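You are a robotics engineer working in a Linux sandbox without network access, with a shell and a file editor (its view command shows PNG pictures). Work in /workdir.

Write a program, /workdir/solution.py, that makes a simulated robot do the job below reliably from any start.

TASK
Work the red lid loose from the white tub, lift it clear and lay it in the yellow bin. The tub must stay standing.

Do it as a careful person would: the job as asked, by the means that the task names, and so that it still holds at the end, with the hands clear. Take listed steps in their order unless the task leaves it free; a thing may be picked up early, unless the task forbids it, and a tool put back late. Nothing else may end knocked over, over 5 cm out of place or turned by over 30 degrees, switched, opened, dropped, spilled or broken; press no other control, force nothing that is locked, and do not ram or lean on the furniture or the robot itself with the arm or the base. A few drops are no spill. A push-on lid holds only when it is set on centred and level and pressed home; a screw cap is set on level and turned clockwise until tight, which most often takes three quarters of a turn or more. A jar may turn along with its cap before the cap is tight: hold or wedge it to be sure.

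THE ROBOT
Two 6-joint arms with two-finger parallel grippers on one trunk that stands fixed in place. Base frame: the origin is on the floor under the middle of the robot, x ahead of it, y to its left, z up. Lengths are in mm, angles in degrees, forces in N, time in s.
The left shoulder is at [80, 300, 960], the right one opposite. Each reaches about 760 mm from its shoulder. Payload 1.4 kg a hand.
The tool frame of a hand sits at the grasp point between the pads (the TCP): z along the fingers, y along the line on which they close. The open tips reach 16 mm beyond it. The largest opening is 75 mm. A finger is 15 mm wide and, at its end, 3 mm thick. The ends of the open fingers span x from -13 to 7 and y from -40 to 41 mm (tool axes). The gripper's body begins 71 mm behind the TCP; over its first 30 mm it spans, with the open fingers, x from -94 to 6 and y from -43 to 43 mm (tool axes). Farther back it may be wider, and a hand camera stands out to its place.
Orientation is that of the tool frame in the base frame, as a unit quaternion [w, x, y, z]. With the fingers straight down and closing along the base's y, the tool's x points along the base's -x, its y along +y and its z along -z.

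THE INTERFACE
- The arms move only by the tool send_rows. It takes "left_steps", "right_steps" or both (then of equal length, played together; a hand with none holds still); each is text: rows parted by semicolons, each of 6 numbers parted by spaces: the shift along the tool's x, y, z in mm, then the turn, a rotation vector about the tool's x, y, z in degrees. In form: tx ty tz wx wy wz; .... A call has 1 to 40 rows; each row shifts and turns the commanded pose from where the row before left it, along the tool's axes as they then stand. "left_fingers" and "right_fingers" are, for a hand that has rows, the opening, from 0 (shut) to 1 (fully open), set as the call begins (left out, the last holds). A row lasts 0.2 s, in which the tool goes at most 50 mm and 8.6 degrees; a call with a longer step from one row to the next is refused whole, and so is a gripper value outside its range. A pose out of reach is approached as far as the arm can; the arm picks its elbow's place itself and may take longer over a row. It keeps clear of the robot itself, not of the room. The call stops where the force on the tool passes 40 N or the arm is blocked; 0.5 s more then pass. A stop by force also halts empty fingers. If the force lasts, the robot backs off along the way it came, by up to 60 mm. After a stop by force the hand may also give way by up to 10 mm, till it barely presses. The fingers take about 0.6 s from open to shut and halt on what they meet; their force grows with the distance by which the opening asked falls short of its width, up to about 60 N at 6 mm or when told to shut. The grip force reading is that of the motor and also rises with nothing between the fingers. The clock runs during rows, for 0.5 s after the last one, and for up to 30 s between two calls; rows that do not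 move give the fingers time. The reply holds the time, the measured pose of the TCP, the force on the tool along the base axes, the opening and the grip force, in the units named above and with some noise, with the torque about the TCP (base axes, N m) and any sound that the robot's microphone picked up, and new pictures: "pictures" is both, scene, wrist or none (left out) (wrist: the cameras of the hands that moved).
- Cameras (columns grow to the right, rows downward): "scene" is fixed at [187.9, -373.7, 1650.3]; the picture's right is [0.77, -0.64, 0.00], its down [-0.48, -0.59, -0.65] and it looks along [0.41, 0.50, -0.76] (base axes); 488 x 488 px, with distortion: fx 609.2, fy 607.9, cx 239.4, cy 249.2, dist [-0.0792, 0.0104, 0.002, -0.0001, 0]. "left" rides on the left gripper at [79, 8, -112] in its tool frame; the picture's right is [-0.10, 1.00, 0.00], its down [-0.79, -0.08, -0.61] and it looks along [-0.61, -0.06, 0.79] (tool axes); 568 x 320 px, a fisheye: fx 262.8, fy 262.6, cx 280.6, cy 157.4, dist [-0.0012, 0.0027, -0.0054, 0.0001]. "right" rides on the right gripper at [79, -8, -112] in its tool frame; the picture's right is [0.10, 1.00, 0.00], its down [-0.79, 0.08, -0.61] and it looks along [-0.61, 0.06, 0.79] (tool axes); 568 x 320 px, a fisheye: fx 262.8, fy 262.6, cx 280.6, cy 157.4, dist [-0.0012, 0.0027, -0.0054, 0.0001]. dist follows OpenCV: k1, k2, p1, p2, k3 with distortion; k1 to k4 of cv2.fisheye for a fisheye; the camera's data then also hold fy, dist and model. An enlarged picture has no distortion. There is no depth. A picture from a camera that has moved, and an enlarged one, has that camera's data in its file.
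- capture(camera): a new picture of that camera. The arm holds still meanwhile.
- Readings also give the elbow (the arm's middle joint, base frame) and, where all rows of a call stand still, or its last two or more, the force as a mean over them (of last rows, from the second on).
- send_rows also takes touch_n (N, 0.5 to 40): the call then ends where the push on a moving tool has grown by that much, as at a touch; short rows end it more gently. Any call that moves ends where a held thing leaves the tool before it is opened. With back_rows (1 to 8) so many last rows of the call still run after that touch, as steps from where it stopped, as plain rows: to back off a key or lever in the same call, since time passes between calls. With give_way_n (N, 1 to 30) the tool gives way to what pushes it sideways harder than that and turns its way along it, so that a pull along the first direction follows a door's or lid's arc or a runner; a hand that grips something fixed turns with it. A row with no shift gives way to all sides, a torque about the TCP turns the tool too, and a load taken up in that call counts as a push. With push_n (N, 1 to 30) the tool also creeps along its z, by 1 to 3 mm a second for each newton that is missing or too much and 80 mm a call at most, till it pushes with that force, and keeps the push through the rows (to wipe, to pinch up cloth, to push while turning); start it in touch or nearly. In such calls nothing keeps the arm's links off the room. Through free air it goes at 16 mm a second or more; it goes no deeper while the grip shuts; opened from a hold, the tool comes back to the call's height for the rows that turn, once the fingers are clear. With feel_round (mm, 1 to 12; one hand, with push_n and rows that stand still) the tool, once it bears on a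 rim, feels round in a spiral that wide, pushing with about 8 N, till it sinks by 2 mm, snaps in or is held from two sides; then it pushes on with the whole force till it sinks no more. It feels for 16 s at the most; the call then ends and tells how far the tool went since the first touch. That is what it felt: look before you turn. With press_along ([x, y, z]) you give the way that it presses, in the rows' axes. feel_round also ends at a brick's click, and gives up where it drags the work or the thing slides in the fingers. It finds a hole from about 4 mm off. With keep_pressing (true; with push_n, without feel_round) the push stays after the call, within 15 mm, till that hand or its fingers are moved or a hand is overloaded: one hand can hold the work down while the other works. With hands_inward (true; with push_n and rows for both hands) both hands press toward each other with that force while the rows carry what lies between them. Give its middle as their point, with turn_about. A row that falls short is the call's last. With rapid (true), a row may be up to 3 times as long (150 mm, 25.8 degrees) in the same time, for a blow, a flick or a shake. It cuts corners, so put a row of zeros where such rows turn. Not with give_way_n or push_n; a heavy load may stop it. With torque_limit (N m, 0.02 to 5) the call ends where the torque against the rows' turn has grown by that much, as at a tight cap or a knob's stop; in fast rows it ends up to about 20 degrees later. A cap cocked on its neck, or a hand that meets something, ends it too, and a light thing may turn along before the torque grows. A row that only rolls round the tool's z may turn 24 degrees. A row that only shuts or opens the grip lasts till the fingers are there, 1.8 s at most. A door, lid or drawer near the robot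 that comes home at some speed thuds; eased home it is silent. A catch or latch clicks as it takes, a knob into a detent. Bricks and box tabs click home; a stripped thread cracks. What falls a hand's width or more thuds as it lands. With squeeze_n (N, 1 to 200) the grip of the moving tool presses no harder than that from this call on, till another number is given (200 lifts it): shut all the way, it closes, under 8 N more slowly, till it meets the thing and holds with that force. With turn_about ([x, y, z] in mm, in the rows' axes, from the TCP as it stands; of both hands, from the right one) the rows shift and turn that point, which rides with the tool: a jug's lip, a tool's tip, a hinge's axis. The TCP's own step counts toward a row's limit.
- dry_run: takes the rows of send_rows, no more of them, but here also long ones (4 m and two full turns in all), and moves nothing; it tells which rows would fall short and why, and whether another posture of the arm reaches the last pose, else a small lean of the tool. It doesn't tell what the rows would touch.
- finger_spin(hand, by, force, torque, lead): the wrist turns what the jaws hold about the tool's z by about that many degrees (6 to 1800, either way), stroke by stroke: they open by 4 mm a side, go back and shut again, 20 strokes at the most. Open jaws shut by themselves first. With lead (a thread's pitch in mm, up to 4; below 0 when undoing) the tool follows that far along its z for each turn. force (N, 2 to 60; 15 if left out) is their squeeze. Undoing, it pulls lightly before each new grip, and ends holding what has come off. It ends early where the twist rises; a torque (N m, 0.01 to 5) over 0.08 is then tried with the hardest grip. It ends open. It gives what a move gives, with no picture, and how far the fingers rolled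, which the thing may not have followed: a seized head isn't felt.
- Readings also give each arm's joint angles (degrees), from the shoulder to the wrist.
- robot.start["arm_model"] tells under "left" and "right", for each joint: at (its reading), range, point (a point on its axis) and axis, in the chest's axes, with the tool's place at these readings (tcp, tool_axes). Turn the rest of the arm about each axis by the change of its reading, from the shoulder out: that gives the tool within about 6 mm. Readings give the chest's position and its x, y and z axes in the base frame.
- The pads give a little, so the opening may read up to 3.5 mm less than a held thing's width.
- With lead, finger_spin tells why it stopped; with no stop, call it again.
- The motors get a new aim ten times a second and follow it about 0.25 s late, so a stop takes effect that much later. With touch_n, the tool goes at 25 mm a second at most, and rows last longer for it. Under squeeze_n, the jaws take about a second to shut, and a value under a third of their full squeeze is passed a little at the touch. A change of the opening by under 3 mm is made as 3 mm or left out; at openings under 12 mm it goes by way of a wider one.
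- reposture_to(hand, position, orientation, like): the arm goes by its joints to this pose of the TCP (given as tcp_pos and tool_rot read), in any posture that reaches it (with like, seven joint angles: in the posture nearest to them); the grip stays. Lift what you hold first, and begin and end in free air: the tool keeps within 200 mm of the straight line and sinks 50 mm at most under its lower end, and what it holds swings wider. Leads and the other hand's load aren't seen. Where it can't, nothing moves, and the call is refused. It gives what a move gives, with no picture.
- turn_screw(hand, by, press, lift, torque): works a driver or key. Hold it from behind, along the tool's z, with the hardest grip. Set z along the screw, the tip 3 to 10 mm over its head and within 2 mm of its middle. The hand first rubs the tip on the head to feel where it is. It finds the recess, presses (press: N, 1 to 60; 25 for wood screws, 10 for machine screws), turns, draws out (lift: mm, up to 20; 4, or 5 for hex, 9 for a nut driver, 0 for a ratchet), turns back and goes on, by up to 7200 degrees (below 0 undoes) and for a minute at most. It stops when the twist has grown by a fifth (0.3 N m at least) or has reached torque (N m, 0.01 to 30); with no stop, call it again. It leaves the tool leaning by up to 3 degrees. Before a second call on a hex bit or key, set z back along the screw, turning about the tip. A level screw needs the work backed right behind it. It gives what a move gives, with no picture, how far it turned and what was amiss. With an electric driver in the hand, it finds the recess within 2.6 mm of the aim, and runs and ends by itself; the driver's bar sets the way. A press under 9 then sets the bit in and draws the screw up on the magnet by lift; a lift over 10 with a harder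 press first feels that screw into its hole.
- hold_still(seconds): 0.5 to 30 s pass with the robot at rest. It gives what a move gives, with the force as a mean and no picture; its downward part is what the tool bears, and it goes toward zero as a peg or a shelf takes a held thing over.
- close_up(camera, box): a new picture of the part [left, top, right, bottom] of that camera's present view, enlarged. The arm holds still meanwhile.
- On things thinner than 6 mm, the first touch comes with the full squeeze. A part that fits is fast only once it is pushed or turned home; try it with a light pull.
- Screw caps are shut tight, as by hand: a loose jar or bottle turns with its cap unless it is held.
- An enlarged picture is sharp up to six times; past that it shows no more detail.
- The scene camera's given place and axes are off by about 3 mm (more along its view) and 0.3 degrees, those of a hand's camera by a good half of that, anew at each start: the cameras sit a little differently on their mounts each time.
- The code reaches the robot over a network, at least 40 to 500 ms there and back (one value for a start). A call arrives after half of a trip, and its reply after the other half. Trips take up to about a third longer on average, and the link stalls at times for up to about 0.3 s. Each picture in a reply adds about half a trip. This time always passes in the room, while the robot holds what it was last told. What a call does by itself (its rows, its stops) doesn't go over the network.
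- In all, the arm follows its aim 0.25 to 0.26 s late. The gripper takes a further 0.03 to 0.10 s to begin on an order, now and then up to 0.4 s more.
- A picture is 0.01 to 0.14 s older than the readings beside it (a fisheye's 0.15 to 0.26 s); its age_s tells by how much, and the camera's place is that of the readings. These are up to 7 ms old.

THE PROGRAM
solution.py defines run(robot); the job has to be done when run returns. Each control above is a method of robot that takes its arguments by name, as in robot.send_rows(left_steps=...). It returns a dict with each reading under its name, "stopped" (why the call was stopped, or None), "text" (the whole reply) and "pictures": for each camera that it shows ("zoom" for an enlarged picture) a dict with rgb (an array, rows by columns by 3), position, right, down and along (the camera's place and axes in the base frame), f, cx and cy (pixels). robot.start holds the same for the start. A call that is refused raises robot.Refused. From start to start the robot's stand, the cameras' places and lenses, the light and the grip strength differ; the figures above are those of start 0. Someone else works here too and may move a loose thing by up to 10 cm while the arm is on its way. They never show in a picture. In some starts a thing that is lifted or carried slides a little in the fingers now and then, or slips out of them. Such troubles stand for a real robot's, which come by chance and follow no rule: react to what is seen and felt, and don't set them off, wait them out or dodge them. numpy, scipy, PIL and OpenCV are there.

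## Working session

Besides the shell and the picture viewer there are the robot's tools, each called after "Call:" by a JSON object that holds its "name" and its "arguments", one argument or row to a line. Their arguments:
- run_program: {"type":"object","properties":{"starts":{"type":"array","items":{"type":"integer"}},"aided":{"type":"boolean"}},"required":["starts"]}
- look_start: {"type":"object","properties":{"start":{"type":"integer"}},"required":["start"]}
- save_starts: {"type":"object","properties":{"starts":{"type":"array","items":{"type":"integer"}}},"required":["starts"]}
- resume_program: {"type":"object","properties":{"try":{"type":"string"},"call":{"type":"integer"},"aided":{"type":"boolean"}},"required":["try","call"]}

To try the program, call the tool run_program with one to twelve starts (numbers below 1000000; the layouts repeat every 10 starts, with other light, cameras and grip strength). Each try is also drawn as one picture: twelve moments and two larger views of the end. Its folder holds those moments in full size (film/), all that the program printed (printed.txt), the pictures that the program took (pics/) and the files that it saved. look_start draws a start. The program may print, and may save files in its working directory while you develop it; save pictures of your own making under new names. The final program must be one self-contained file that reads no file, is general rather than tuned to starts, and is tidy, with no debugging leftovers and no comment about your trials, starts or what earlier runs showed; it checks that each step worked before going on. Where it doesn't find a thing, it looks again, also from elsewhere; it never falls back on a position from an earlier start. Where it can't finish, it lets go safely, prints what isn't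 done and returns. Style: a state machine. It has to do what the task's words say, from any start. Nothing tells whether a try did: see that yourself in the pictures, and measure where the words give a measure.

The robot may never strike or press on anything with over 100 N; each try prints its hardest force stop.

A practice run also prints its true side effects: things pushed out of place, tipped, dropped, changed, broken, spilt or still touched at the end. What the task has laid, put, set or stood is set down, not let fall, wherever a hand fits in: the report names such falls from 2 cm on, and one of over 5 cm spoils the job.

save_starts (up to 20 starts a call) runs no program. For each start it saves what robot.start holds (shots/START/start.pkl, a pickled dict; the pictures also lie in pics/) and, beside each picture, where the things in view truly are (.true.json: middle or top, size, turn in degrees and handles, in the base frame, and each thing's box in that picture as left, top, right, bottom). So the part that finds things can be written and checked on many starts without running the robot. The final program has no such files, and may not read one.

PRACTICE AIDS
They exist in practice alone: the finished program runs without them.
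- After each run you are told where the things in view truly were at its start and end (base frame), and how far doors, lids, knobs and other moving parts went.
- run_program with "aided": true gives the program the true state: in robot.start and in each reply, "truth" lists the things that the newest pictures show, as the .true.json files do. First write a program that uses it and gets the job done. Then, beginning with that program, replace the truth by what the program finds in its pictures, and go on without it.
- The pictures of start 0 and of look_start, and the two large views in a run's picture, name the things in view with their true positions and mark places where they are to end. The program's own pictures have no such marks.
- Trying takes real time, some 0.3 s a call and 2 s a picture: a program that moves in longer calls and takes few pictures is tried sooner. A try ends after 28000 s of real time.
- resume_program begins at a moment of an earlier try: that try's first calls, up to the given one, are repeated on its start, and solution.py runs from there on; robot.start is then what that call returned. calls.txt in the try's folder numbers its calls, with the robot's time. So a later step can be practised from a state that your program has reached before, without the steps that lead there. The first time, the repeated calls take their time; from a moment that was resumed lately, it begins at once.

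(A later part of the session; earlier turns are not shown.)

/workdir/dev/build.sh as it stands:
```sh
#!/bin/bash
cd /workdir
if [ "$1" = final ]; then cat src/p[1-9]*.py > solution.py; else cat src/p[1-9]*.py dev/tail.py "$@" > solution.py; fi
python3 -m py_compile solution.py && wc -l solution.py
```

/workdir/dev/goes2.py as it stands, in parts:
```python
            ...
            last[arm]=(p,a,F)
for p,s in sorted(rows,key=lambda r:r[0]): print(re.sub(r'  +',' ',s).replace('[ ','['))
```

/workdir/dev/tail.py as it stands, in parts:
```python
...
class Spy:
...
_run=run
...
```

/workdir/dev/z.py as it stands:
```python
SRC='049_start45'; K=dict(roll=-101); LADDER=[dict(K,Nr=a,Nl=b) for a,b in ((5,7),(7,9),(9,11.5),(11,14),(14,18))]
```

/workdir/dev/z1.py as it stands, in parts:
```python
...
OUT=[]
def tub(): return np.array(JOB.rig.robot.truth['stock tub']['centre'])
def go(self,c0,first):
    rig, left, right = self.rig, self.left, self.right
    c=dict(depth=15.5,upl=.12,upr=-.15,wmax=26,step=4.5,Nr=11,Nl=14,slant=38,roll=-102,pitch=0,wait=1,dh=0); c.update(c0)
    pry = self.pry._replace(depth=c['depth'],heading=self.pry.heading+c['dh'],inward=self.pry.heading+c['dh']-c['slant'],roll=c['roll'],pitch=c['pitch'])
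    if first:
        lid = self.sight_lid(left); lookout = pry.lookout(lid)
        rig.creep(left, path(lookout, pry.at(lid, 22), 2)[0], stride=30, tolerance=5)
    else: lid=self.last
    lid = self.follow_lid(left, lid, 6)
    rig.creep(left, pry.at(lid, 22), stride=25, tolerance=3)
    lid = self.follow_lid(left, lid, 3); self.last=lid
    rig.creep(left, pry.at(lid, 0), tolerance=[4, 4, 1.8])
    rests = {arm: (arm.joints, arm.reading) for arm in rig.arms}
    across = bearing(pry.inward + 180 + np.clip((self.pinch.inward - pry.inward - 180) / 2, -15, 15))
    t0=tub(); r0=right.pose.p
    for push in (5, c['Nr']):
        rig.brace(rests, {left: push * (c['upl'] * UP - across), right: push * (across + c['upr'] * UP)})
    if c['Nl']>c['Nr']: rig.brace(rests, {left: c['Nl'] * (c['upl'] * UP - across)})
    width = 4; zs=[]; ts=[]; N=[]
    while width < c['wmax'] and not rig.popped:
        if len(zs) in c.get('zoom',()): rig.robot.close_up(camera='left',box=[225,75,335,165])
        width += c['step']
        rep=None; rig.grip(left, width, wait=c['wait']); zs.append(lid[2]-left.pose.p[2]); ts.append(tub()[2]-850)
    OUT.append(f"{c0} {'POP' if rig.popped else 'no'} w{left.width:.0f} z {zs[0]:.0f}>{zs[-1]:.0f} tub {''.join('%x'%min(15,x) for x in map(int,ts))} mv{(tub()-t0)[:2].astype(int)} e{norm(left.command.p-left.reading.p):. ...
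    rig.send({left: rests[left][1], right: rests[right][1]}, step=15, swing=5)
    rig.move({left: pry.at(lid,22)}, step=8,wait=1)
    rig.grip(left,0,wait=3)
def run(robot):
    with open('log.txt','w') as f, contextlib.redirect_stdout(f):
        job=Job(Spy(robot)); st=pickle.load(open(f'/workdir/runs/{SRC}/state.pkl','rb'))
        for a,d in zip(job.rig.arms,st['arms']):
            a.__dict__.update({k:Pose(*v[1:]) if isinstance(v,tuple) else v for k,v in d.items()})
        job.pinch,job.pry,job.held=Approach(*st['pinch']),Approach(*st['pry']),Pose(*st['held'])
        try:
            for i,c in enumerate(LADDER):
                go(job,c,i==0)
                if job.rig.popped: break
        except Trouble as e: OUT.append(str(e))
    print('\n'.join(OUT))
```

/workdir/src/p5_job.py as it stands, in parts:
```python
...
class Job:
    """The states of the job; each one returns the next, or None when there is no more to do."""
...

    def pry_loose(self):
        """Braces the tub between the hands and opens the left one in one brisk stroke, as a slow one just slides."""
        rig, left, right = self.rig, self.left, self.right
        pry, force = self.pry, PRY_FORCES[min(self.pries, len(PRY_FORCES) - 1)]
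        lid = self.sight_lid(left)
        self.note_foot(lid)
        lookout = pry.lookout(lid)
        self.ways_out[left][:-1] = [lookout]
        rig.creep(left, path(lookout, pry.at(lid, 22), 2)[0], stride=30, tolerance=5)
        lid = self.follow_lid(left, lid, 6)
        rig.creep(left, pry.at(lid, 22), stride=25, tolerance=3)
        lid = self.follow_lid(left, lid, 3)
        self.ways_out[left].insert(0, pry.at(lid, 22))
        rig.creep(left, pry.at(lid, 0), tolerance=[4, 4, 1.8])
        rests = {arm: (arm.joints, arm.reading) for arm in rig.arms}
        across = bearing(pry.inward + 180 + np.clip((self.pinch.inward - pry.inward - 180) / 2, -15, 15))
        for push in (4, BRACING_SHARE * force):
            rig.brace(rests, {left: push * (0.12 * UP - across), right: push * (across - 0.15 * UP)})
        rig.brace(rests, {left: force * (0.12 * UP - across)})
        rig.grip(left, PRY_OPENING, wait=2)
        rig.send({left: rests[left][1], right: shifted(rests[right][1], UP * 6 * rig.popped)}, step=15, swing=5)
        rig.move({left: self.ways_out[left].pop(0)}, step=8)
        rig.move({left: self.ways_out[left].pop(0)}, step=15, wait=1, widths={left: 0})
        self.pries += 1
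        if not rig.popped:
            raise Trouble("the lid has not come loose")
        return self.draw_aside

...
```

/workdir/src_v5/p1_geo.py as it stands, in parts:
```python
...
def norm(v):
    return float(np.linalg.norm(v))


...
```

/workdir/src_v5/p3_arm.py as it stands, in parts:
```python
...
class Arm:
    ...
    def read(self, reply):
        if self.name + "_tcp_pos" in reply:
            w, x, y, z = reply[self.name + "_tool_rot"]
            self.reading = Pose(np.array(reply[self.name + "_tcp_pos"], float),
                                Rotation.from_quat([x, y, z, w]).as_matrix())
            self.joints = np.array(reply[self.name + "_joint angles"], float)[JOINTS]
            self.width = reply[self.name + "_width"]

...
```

```bash
cd /workdir && cp -r src src_v6 && python3 - <<'EOF'
s=open('/workdir/dev/z1.py').read()
s=s[:s.index('def run(robot):')]+'''def pry_loose(self):
    for i,c in enumerate(LADDER):
        go(self,c,i==0)
        if self.rig.popped: break
Job.pry_loose=pry_loose
MOST_TROUBLES=1
def run(robot):
    with open('log.txt','w') as f, contextlib.redirect_stdout(f): _run(Spy(robot))
    print(' ; '.join(OUT))
'''
s=s.replace('''f"{c0} {'POP\'''','''f"{c['Nl']} {'POP\'''').replace(" w{left.width:.0f} z {zs[0]:.0f}>{zs[-1]:.0f}"," z{zs[-1]:.0f}").replace(" mv{(tub()-t0)[:2].astype(int)} e{norm(left.command.p-left.reading.p):.0f}","")
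s=s.replace("for push in (5, c['Nr']):","for push in sorted({min(4,c['Nr']), c['Nr']}):")
open('/workdir/dev/z2.py','w').write(s)
EOF
cat > dev/lad2.sh <<'EOF'
#!/bin/bash
cd /workdir
echo "K=dict(dict(step=24,wmax=27,wait=2),$1); LADDER=[dict(K,Nr=a,Nl=b) for a,b in (${2:-(4,5),(5.5,7),(7,9),(9,11.5),(11,14)})]" > dev/z.py
dev/build.sh dev/z2.py dev/z.py >/dev/null
EOF
chmod +x dev/lad2.sh; dev/lad2.sh "roll=-107"
```

```text
(no output)
```

Call:
{"name": "run_program", "arguments": {
  "starts": [5502,53,40414,56,47,601999],
  "aided": true
}}

```text
start 5502: the program ran to its end; ended at 64 s after 61 calls; force stops 0; side effects: stock tub/cap is still touched; picture: runs/059_start5502/film.png
truly, at the start (base frame, mm): stock tub middle [650.0, 50.0, 850.0], turned 90.0 degrees; dispatch bin middle [690.0, -220.0, 840.0], turned 90.0 degrees; cut lining piece middle [709.0, 361.0, 800.0], its own corners [[855.0, 214.0, 800.0], [836.0, 514.0, 800.0], [573.0, 504.0, 800.0], [591.0, 204.0, 800.0]], 100% lying open; stock tub lid middle [650.0, 50.0, 898.0], turned 90.0 degrees; top thread cupboard drawer middle [671.0, 300.0, 630.0], slid to 0.0 (shut 0.0, open 308.0)
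truly, at the end (base frame, mm): stock tub middle [650.0, 51.0, 850.0], turned 92.0 degrees; stock tub lid middle [651.0, 50.0, 903.0], turned 90.0 degrees; dispatch bin middle [690.0, -220.0, 840.0], turned 90.0 degrees; cut lining piece middle [709.0, 361.0, 800.0], its own corners [[855.0, 214.0, 800.0], [836.0, 514.0, 800.0], [573.0, 504.0, 800.0], [591.0, 204.0, 800.0]], 100% lying open; top thread cupboard drawer middle [671.0, 300.0, 630.0], slid to 0.0 (shut 0.0, open 308.0)
truly, parts that move: top thread cupboard drawer slides from 0 (shut) to 308 (open) mm: 0 at the start, 0 to 0 on the way, 0 at the end
5 no z17 tub 5 ; 7 POP z15 tub 2

start 53: the program ran to its end; ended at 90 s after 75 calls; force stops 0; side effects: stock tub is still touched; stock tub/cap is still touched; picture: runs/059_start53/film.png
truly, at the start (base frame, mm): stock tub middle [650.0, 100.0, 850.0], turned 90.0 degrees; stock tub lid middle [650.0, 100.0, 898.0], turned 90.0 degrees; dispatch bin middle [690.0, -170.0, 840.0], turned 90.0 degrees; cut lining piece middle [709.0, 411.0, 800.0], its own corners [[855.0, 264.0, 800.0], [836.0, 564.0, 800.0], [573.0, 554.0, 800.0], [591.0, 254.0, 800.0]], 100% lying open; top thread cupboard drawer middle [671.0, 350.0, 630.0], slid to 0.0 (shut 0.0, open 308.0); impulse sealer cord middle [748.0, -552.0, 895.0]
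truly, at the end (base frame, mm): stock tub middle [649.0, 99.0, 850.0], turned 94.0 degrees; stock tub lid middle [652.0, 98.0, 903.0], turned 91.0 degrees; dispatch bin middle [690.0, -170.0, 840.0], turned 90.0 degrees; cut lining piece middle [709.0, 411.0, 800.0], its own corners [[855.0, 264.0, 800.0], [836.0, 564.0, 800.0], [573.0, 554.0, 800.0], [591.0, 254.0, 800.0]], 100% lying open; top thread cupboard drawer middle [671.0, 350.0, 630.0], slid to 0.0 (shut 0.0, open 308.0)
truly, parts that move: top thread cupboard drawer slides from 0 (shut) to 308 (open) mm: 0 at the start, 0 to 0 on the way, 0 at the end
5 no z16 tub 5 ; 7 no z15 tub 7 ; 9 POP z17 tub 2

start 40414: the program ran to its end; ended at 90 s after 73 calls; force stops 0; side effects: stock tub is still touched; stock tub/cap is still touched; picture: runs/059_start40414/film.png
truly, at the start (base frame, mm): stock tub middle [600.0, 100.0, 850.0], turned 90.0 degrees; dispatch bin middle [640.0, -170.0, 840.0], turned 90.0 degrees; stock tub lid middle [600.0, 100.0, 898.0], turned 90.0 degrees; cut lining piece middle [659.0, 411.0, 800.0], its own corners [[805.0, 264.0, 800.0], [786.0, 564.0, 800.0], [523.0, 554.0, 800.0], [541.0, 254.0, 800.0]], 100% lying open; top thread cupboard drawer middle [621.0, 350.0, 630.0], slid to 0.0 (shut 0.0, open 308.0); impulse sealer cord middle [698.0, -552.0, 895.0]
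truly, at the end (base frame, mm): stock tub middle [599.0, 102.0, 850.0], turned 92.0 degrees; stock tub lid middle [600.0, 102.0, 903.0], turned 91.0 degrees; dispatch bin middle [640.0, -170.0, 840.0], turned 90.0 degrees; cut lining piece middle [659.0, 411.0, 800.0], its own corners [[805.0, 264.0, 800.0], [786.0, 564.0, 800.0], [523.0, 554.0, 800.0], [541.0, 254.0, 800.0]], 100% lying open
truly, parts that move: top thread cupboard drawer slides from 0 (shut) to 308 (open) mm: 0 at the start, 0 to 0 on the way, 0 at the end
5 no z16 tub 5 ; 7 no z17 tub 5 ; 9 POP z18 tub 2

start 56: the program ran to its end; ended at 135 s after 107 calls; force stops 0; side effects: stock tub is still touched; stock tub/cap is still touched; picture: runs/059_start56/film.png
truly, at the start (base frame, mm): stock tub middle [650.0, 50.0, 850.0], turned 90.0 degrees; dispatch bin middle [690.0, -220.0, 840.0], turned 90.0 degrees; cut lining piece middle [709.0, 361.0, 800.0], its own corners [[855.0, 214.0, 800.0], [836.0, 514.0, 800.0], [573.0, 504.0, 800.0], [591.0, 204.0, 800.0]], 100% lying open; stock tub lid middle [650.0, 50.0, 898.0], turned 90.0 degrees; top thread cupboard drawer middle [671.0, 300.0, 630.0], slid to 0.0 (shut 0.0, open 308.0)
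truly, at the end (base frame, mm): stock tub middle [646.0, 44.0, 850.0], turned 94.0 degrees; stock tub lid middle [649.0, 43.0, 902.0], turned 91.0 degrees; dispatch bin middle [690.0, -220.0, 840.0], turned 90.0 degrees; cut lining piece middle [709.0, 361.0, 800.0], its own corners [[855.0, 214.0, 800.0], [836.0, 514.0, 800.0], [573.0, 504.0, 800.0], [591.0, 204.0, 800.0]], 100% lying open; top thread cupboard drawer middle [671.0, 300.0, 630.0], slid to 0.0 (shut 0.0, open 308.0)
truly, parts that move: top thread cupboard drawer slides from 0 (shut) to 308 (open) mm: 0 at the start, 0 to 0 on the way, 0 at the end
5 no z17 tub 5 ; 7 no z17 tub 6 ; 9 no z17 tub 6 ; 11.5 no z15 tub 2 ; 14 POP z18 tub 2

start 47: the program ran to its end; ended at 66 s after 60 calls; force stops 0; side effects: stock tub is still touched; stock tub/cap is still touched; picture: runs/059_start47/film.png
truly, at the start (base frame, mm): stock tub middle [650.0, 100.0, 850.0], turned 90.0 degrees; stock tub lid middle [650.0, 100.0, 898.0], turned 90.0 degrees; dispatch bin middle [690.0, -170.0, 840.0], turned 90.0 degrees; cut lining piece middle [709.0, 411.0, 800.0], its own corners [[855.0, 264.0, 800.0], [836.0, 564.0, 800.0], [573.0, 554.0, 800.0], [591.0, 254.0, 800.0]], 100% lying open; top thread cupboard drawer middle [671.0, 350.0, 630.0], slid to 0.0 (shut 0.0, open 308.0); impulse sealer cord middle [748.0, -552.0, 895.0]
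truly, at the end (base frame, mm): stock tub middle [649.0, 101.0, 850.0], turned 91.0 degrees; stock tub lid middle [651.0, 100.0, 902.0], turned 90.0 degrees; dispatch bin middle [690.0, -170.0, 840.0], turned 90.0 degrees; cut lining piece middle [709.0, 411.0, 800.0], its own corners [[855.0, 264.0, 800.0], [836.0, 564.0, 800.0], [573.0, 554.0, 800.0], [591.0, 254.0, 800.0]], 100% lying open; top thread cupboard drawer middle [671.0, 350.0, 630.0], slid to 0.0 (shut 0.0, open 308.0)
truly, parts that move: top thread cupboard drawer slides from 0 (shut) to 308 (open) mm: 0 at the start, 0 to 0 on the way, 0 at the end
5 no z16 tub 4 ; 7 POP z13 tub 2

start 601999: the program ran to its end; ended at 62 s after 46 calls; force stops 0; side effects: stock tub/cap is still touched; picture: runs/059_start601999/film.png
truly, at the start (base frame, mm): stock tub middle [650.0, 150.0, 850.0], turned 90.0 degrees; stock tub lid middle [650.0, 150.0, 898.0], turned 90.0 degrees; dispatch bin middle [690.0, -120.0, 840.0], turned 90.0 degrees; cut lining piece middle [709.0, 461.0, 800.0], its own corners [[855.0, 314.0, 800.0], [836.0, 614.0, 800.0], [573.0, 604.0, 800.0], [591.0, 304.0, 800.0]], 100% lying open; top thread cupboard drawer middle [671.0, 400.0, 630.0], slid to 0.0 (shut 0.0, open 308.0); impulse sealer cord middle [748.0, -502.0, 895.0]; impulse sealer middle [480.0, -730.0, 925.0], turned 90.0 degrees
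truly, at the end (base frame, mm): stock tub middle [649.0, 154.0, 850.0], turned 91.0 degrees; stock tub lid middle [649.0, 153.0, 901.0], turned 90.0 degrees; dispatch bin middle [690.0, -120.0, 840.0], turned 90.0 degrees; cut lining piece middle [709.0, 461.0, 800.0], its own corners [[855.0, 314.0, 800.0], [836.0, 614.0, 800.0], [573.0, 604.0, 800.0], [591.0, 304.0, 800.0]], 100% lying open; top thread cupboard drawer middle [671.0, 400.0, 630.0], slid to 0.0 (shut 0.0, open 308.0)
truly, parts that move: top thread cupboard drawer slides from 0 (shut) to 308 (open) mm: 0 at the start, 0 to 0 on the way, 0 at the end
5 POP z16 tub 1
```

```bash
cd /workdir && dev/lad2.sh "roll=-113"
```

```text
(no output)
```

Call:
{"name": "run_program", "arguments": {
  "starts": [5502,53,40414,56],
  "aided": true
}}

```text
start 5502: the program ran to its end; ended at 67 s after 64 calls; force stops 0; side effects: stock tub is still touched; stock tub/cap is still touched; picture: runs/060_start5502/film.png
truly, at the start (base frame, mm): stock tub middle [650.0, 50.0, 850.0], turned 90.0 degrees; dispatch bin middle [690.0, -220.0, 840.0], turned 90.0 degrees; cut lining piece middle [709.0, 361.0, 800.0], its own corners [[855.0, 214.0, 800.0], [836.0, 514.0, 800.0], [573.0, 504.0, 800.0], [591.0, 204.0, 800.0]], 100% lying open; stock tub lid middle [650.0, 50.0, 898.0], turned 90.0 degrees; top thread cupboard drawer middle [671.0, 300.0, 630.0], slid to 0.0 (shut 0.0, open 308.0)
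truly, at the end (base frame, mm): stock tub middle [651.0, 51.0, 850.0], turned 92.0 degrees; stock tub lid middle [652.0, 51.0, 903.0], turned 90.0 degrees; dispatch bin middle [690.0, -220.0, 840.0], turned 90.0 degrees; cut lining piece middle [709.0, 361.0, 800.0], its own corners [[855.0, 214.0, 800.0], [836.0, 514.0, 800.0], [573.0, 504.0, 800.0], [591.0, 204.0, 800.0]], 100% lying open; top thread cupboard drawer middle [671.0, 300.0, 630.0], slid to 0.0 (shut 0.0, open 308.0)
truly, parts that move: top thread cupboard drawer slides from 0 (shut) to 308 (open) mm: 0 at the start, 0 to 0 on the way, 0 at the end
5 no z16 tub 2 ; 7 POP z16 tub 1

start 53: the program ran to its end; ended at 92 s after 77 calls; force stops 0; side effects: stock tub is still touched; stock tub/cap is still touched; picture: runs/060_start53/film.png
truly, at the start (base frame, mm): stock tub middle [650.0, 100.0, 850.0], turned 90.0 degrees; stock tub lid middle [650.0, 100.0, 898.0], turned 90.0 degrees; dispatch bin middle [690.0, -170.0, 840.0], turned 90.0 degrees; cut lining piece middle [709.0, 411.0, 800.0], its own corners [[855.0, 264.0, 800.0], [836.0, 564.0, 800.0], [573.0, 554.0, 800.0], [591.0, 254.0, 800.0]], 100% lying open; top thread cupboard drawer middle [671.0, 350.0, 630.0], slid to 0.0 (shut 0.0, open 308.0); impulse sealer cord middle [748.0, -552.0, 895.0]
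truly, at the end (base frame, mm): stock tub middle [652.0, 97.0, 850.0], turned 92.0 degrees; stock tub lid middle [652.0, 97.0, 900.0], turned 92.0 degrees; dispatch bin middle [690.0, -170.0, 840.0], turned 90.0 degrees; cut lining piece middle [709.0, 411.0, 800.0], its own corners [[855.0, 264.0, 800.0], [836.0, 564.0, 800.0], [573.0, 554.0, 800.0], [591.0, 254.0, 800.0]], 100% lying open; top thread cupboard drawer middle [671.0, 350.0, 630.0], slid to 0.0 (shut 0.0, open 308.0)
truly, parts that move: top thread cupboard drawer slides from 0 (shut) to 308 (open) mm: 0 at the start, 0 to 0 on the way, 0 at the end
5 no z16 tub 2 ; 7 no z15 tub 2 ; 9 POP z14 tub 2

start 40414: the program ran to its end; ended at 53 s after 46 calls; force stops 0; side effects: stock tub is still touched; stock tub/cap is still touched; picture: runs/060_start40414/film.png
truly, at the start (base frame, mm): stock tub middle [600.0, 100.0, 850.0], turned 90.0 degrees; dispatch bin middle [640.0, -170.0, 840.0], turned 90.0 degrees; stock tub lid middle [600.0, 100.0, 898.0], turned 90.0 degrees; cut lining piece middle [659.0, 411.0, 800.0], its own corners [[805.0, 264.0, 800.0], [786.0, 564.0, 800.0], [523.0, 554.0, 800.0], [541.0, 254.0, 800.0]], 100% lying open; top thread cupboard drawer middle [621.0, 350.0, 630.0], slid to 0.0 (shut 0.0, open 308.0); impulse sealer cord middle [698.0, -552.0, 895.0]
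truly, at the end (base frame, mm): stock tub middle [602.0, 102.0, 850.0], turned 91.0 degrees; stock tub lid middle [601.0, 102.0, 901.0], turned 90.0 degrees; dispatch bin middle [640.0, -170.0, 840.0], turned 90.0 degrees; cut lining piece middle [659.0, 411.0, 800.0], its own corners [[805.0, 264.0, 800.0], [786.0, 564.0, 800.0], [523.0, 554.0, 800.0], [541.0, 254.0, 800.0]], 100% lying open
truly, parts that move: top thread cupboard drawer slides from 0 (shut) to 308 (open) mm: 0 at the start, 0 to 0 on the way, 0 at the end
5 POP z17 tub 2

start 56: the program ran to its end; ended at 53 s after 48 calls; force stops 0; side effects: stock tub/cap is still touched; picture: runs/060_start56/film.png
truly, at the start (base frame, mm): stock tub middle [650.0, 50.0, 850.0], turned 90.0 degrees; dispatch bin middle [690.0, -220.0, 840.0], turned 90.0 degrees; cut lining piece middle [709.0, 361.0, 800.0], its own corners [[855.0, 214.0, 800.0], [836.0, 514.0, 800.0], [573.0, 504.0, 800.0], [591.0, 204.0, 800.0]], 100% lying open; stock tub lid middle [650.0, 50.0, 898.0], turned 90.0 degrees; top thread cupboard drawer middle [671.0, 300.0, 630.0], slid to 0.0 (shut 0.0, open 308.0)
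truly, at the end (base frame, mm): stock tub middle [649.0, 53.0, 850.0], turned 91.0 degrees; stock tub lid middle [650.0, 52.0, 903.0], turned 91.0 degrees; dispatch bin middle [690.0, -220.0, 840.0], turned 90.0 degrees; cut lining piece middle [709.0, 361.0, 800.0], its own corners [[855.0, 214.0, 800.0], [836.0, 514.0, 800.0], [573.0, 504.0, 800.0], [591.0, 204.0, 800.0]], 100% lying open; top thread cupboard drawer middle [671.0, 300.0, 630.0], slid to 0.0 (shut 0.0, open 308.0)
truly, parts that move: top thread cupboard drawer slides from 0 (shut) to 308 (open) mm: 0 at the start, 0 to 0 on the way, 0 at the end
5 POP z14 tub 1
```

```bash
cd /workdir && dev/lad2.sh "roll=-101"
```

```text
(no output)
```

Call:
{"name": "run_program", "arguments": {
  "starts": [5502,53,40414,56],
  "aided": true
}}

```text
start 5502: the program ran to its end; ended at 44 s after 43 calls; force stops 0; side effects: stock tub/cap is still touched; picture: runs/061_start5502/film.png
truly, at the start (base frame, mm): stock tub middle [650.0, 50.0, 850.0], turned 90.0 degrees; dispatch bin middle [690.0, -220.0, 840.0], turned 90.0 degrees; cut lining piece middle [709.0, 361.0, 800.0], its own corners [[855.0, 214.0, 800.0], [836.0, 514.0, 800.0], [573.0, 504.0, 800.0], [591.0, 204.0, 800.0]], 100% lying open; stock tub lid middle [650.0, 50.0, 898.0], turned 90.0 degrees; top thread cupboard drawer middle [671.0, 300.0, 630.0], slid to 0.0 (shut 0.0, open 308.0)
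truly, at the end (base frame, mm): stock tub middle [649.0, 53.0, 850.0], turned 91.0 degrees; stock tub lid middle [651.0, 52.0, 902.0], turned 90.0 degrees; dispatch bin middle [690.0, -220.0, 840.0], turned 90.0 degrees; cut lining piece middle [709.0, 361.0, 800.0], its own corners [[855.0, 214.0, 800.0], [836.0, 514.0, 800.0], [573.0, 504.0, 800.0], [591.0, 204.0, 800.0]], 100% lying open; top thread cupboard drawer middle [671.0, 300.0, 630.0], slid to 0.0 (shut 0.0, open 308.0)
truly, parts that move: top thread cupboard drawer slides from 0 (shut) to 308 (open) mm: 0 at the start, 0 to 0 on the way, 0 at the end
5 POP z16 tub 1

start 53: the program ran to its end; ended at 52 s after 47 calls; force stops 0; side effects: stock tub/cap is still touched; picture: runs/061_start53/film.png
truly, at the start (base frame, mm): stock tub middle [650.0, 100.0, 850.0], turned 90.0 degrees; stock tub lid middle [650.0, 100.0, 898.0], turned 90.0 degrees; dispatch bin middle [690.0, -170.0, 840.0], turned 90.0 degrees; cut lining piece middle [709.0, 411.0, 800.0], its own corners [[855.0, 264.0, 800.0], [836.0, 564.0, 800.0], [573.0, 554.0, 800.0], [591.0, 254.0, 800.0]], 100% lying open; top thread cupboard drawer middle [671.0, 350.0, 630.0], slid to 0.0 (shut 0.0, open 308.0); impulse sealer cord middle [748.0, -552.0, 895.0]
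truly, at the end (base frame, mm): stock tub middle [649.0, 103.0, 850.0], turned 91.0 degrees; stock tub lid middle [650.0, 102.0, 902.0], turned 90.0 degrees; dispatch bin middle [690.0, -170.0, 840.0], turned 90.0 degrees; cut lining piece middle [709.0, 411.0, 800.0], its own corners [[855.0, 264.0, 800.0], [836.0, 564.0, 800.0], [573.0, 554.0, 800.0], [591.0, 254.0, 800.0]], 100% lying open; top thread cupboard drawer middle [671.0, 350.0, 630.0], slid to 0.0 (shut 0.0, open 308.0)
truly, parts that move: top thread cupboard drawer slides from 0 (shut) to 308 (open) mm: 0 at the start, 0 to 0 on the way, 0 at the end
5 POP z15 tub 2

start 40414: the program ran to its end; ended at 55 s after 48 calls; force stops 0; side effects: stock tub/cap is still touched; picture: runs/061_start40414/film.png
truly, at the start (base frame, mm): stock tub middle [600.0, 100.0, 850.0], turned 90.0 degrees; dispatch bin middle [640.0, -170.0, 840.0], turned 90.0 degrees; stock tub lid middle [600.0, 100.0, 898.0], turned 90.0 degrees; cut lining piece middle [659.0, 411.0, 800.0], its own corners [[805.0, 264.0, 800.0], [786.0, 564.0, 800.0], [523.0, 554.0, 800.0], [541.0, 254.0, 800.0]], 100% lying open; top thread cupboard drawer middle [621.0, 350.0, 630.0], slid to 0.0 (shut 0.0, open 308.0); impulse sealer cord middle [698.0, -552.0, 895.0]
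truly, at the end (base frame, mm): stock tub middle [601.0, 104.0, 850.0], turned 91.0 degrees; stock tub lid middle [601.0, 103.0, 904.0], turned 90.0 degrees; dispatch bin middle [640.0, -170.0, 840.0], turned 90.0 degrees; cut lining piece middle [659.0, 411.0, 800.0], its own corners [[805.0, 264.0, 800.0], [786.0, 564.0, 800.0], [523.0, 554.0, 800.0], [541.0, 254.0, 800.0]], 100% lying open
truly, parts that move: top thread cupboard drawer slides from 0 (shut) to 308 (open) mm: 0 at the start, 0 to 0 on the way, 0 at the end
5 POP z15 tub 1

start 56: the program ran to its end; ended at 51 s after 47 calls; force stops 0; side effects: stock tub/cap is still touched; picture: runs/061_start56/film.png
truly, at the start (base frame, mm): stock tub middle [650.0, 50.0, 850.0], turned 90.0 degrees; dispatch bin middle [690.0, -220.0, 840.0], turned 90.0 degrees; cut lining piece middle [709.0, 361.0, 800.0], its own corners [[855.0, 214.0, 800.0], [836.0, 514.0, 800.0], [573.0, 504.0, 800.0], [591.0, 204.0, 800.0]], 100% lying open; stock tub lid middle [650.0, 50.0, 898.0], turned 90.0 degrees; top thread cupboard drawer middle [671.0, 300.0, 630.0], slid to 0.0 (shut 0.0, open 308.0)
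truly, at the end (base frame, mm): stock tub middle [651.0, 52.0, 850.0], turned 90.0 degrees; stock tub lid middle [650.0, 52.0, 902.0], turned 91.0 degrees; dispatch bin middle [690.0, -220.0, 840.0], turned 90.0 degrees; cut lining piece middle [709.0, 361.0, 800.0], its own corners [[855.0, 214.0, 800.0], [836.0, 514.0, 800.0], [573.0, 504.0, 800.0], [591.0, 204.0, 800.0]], 100% lying open; top thread cupboard drawer middle [671.0, 300.0, 630.0], slid to 0.0 (shut 0.0, open 308.0)
truly, parts that move: top thread cupboard drawer slides from 0 (shut) to 308 (open) mm: 0 at the start, 0 to 0 on the way, 0 at the end
5 POP z15 tub 3
```

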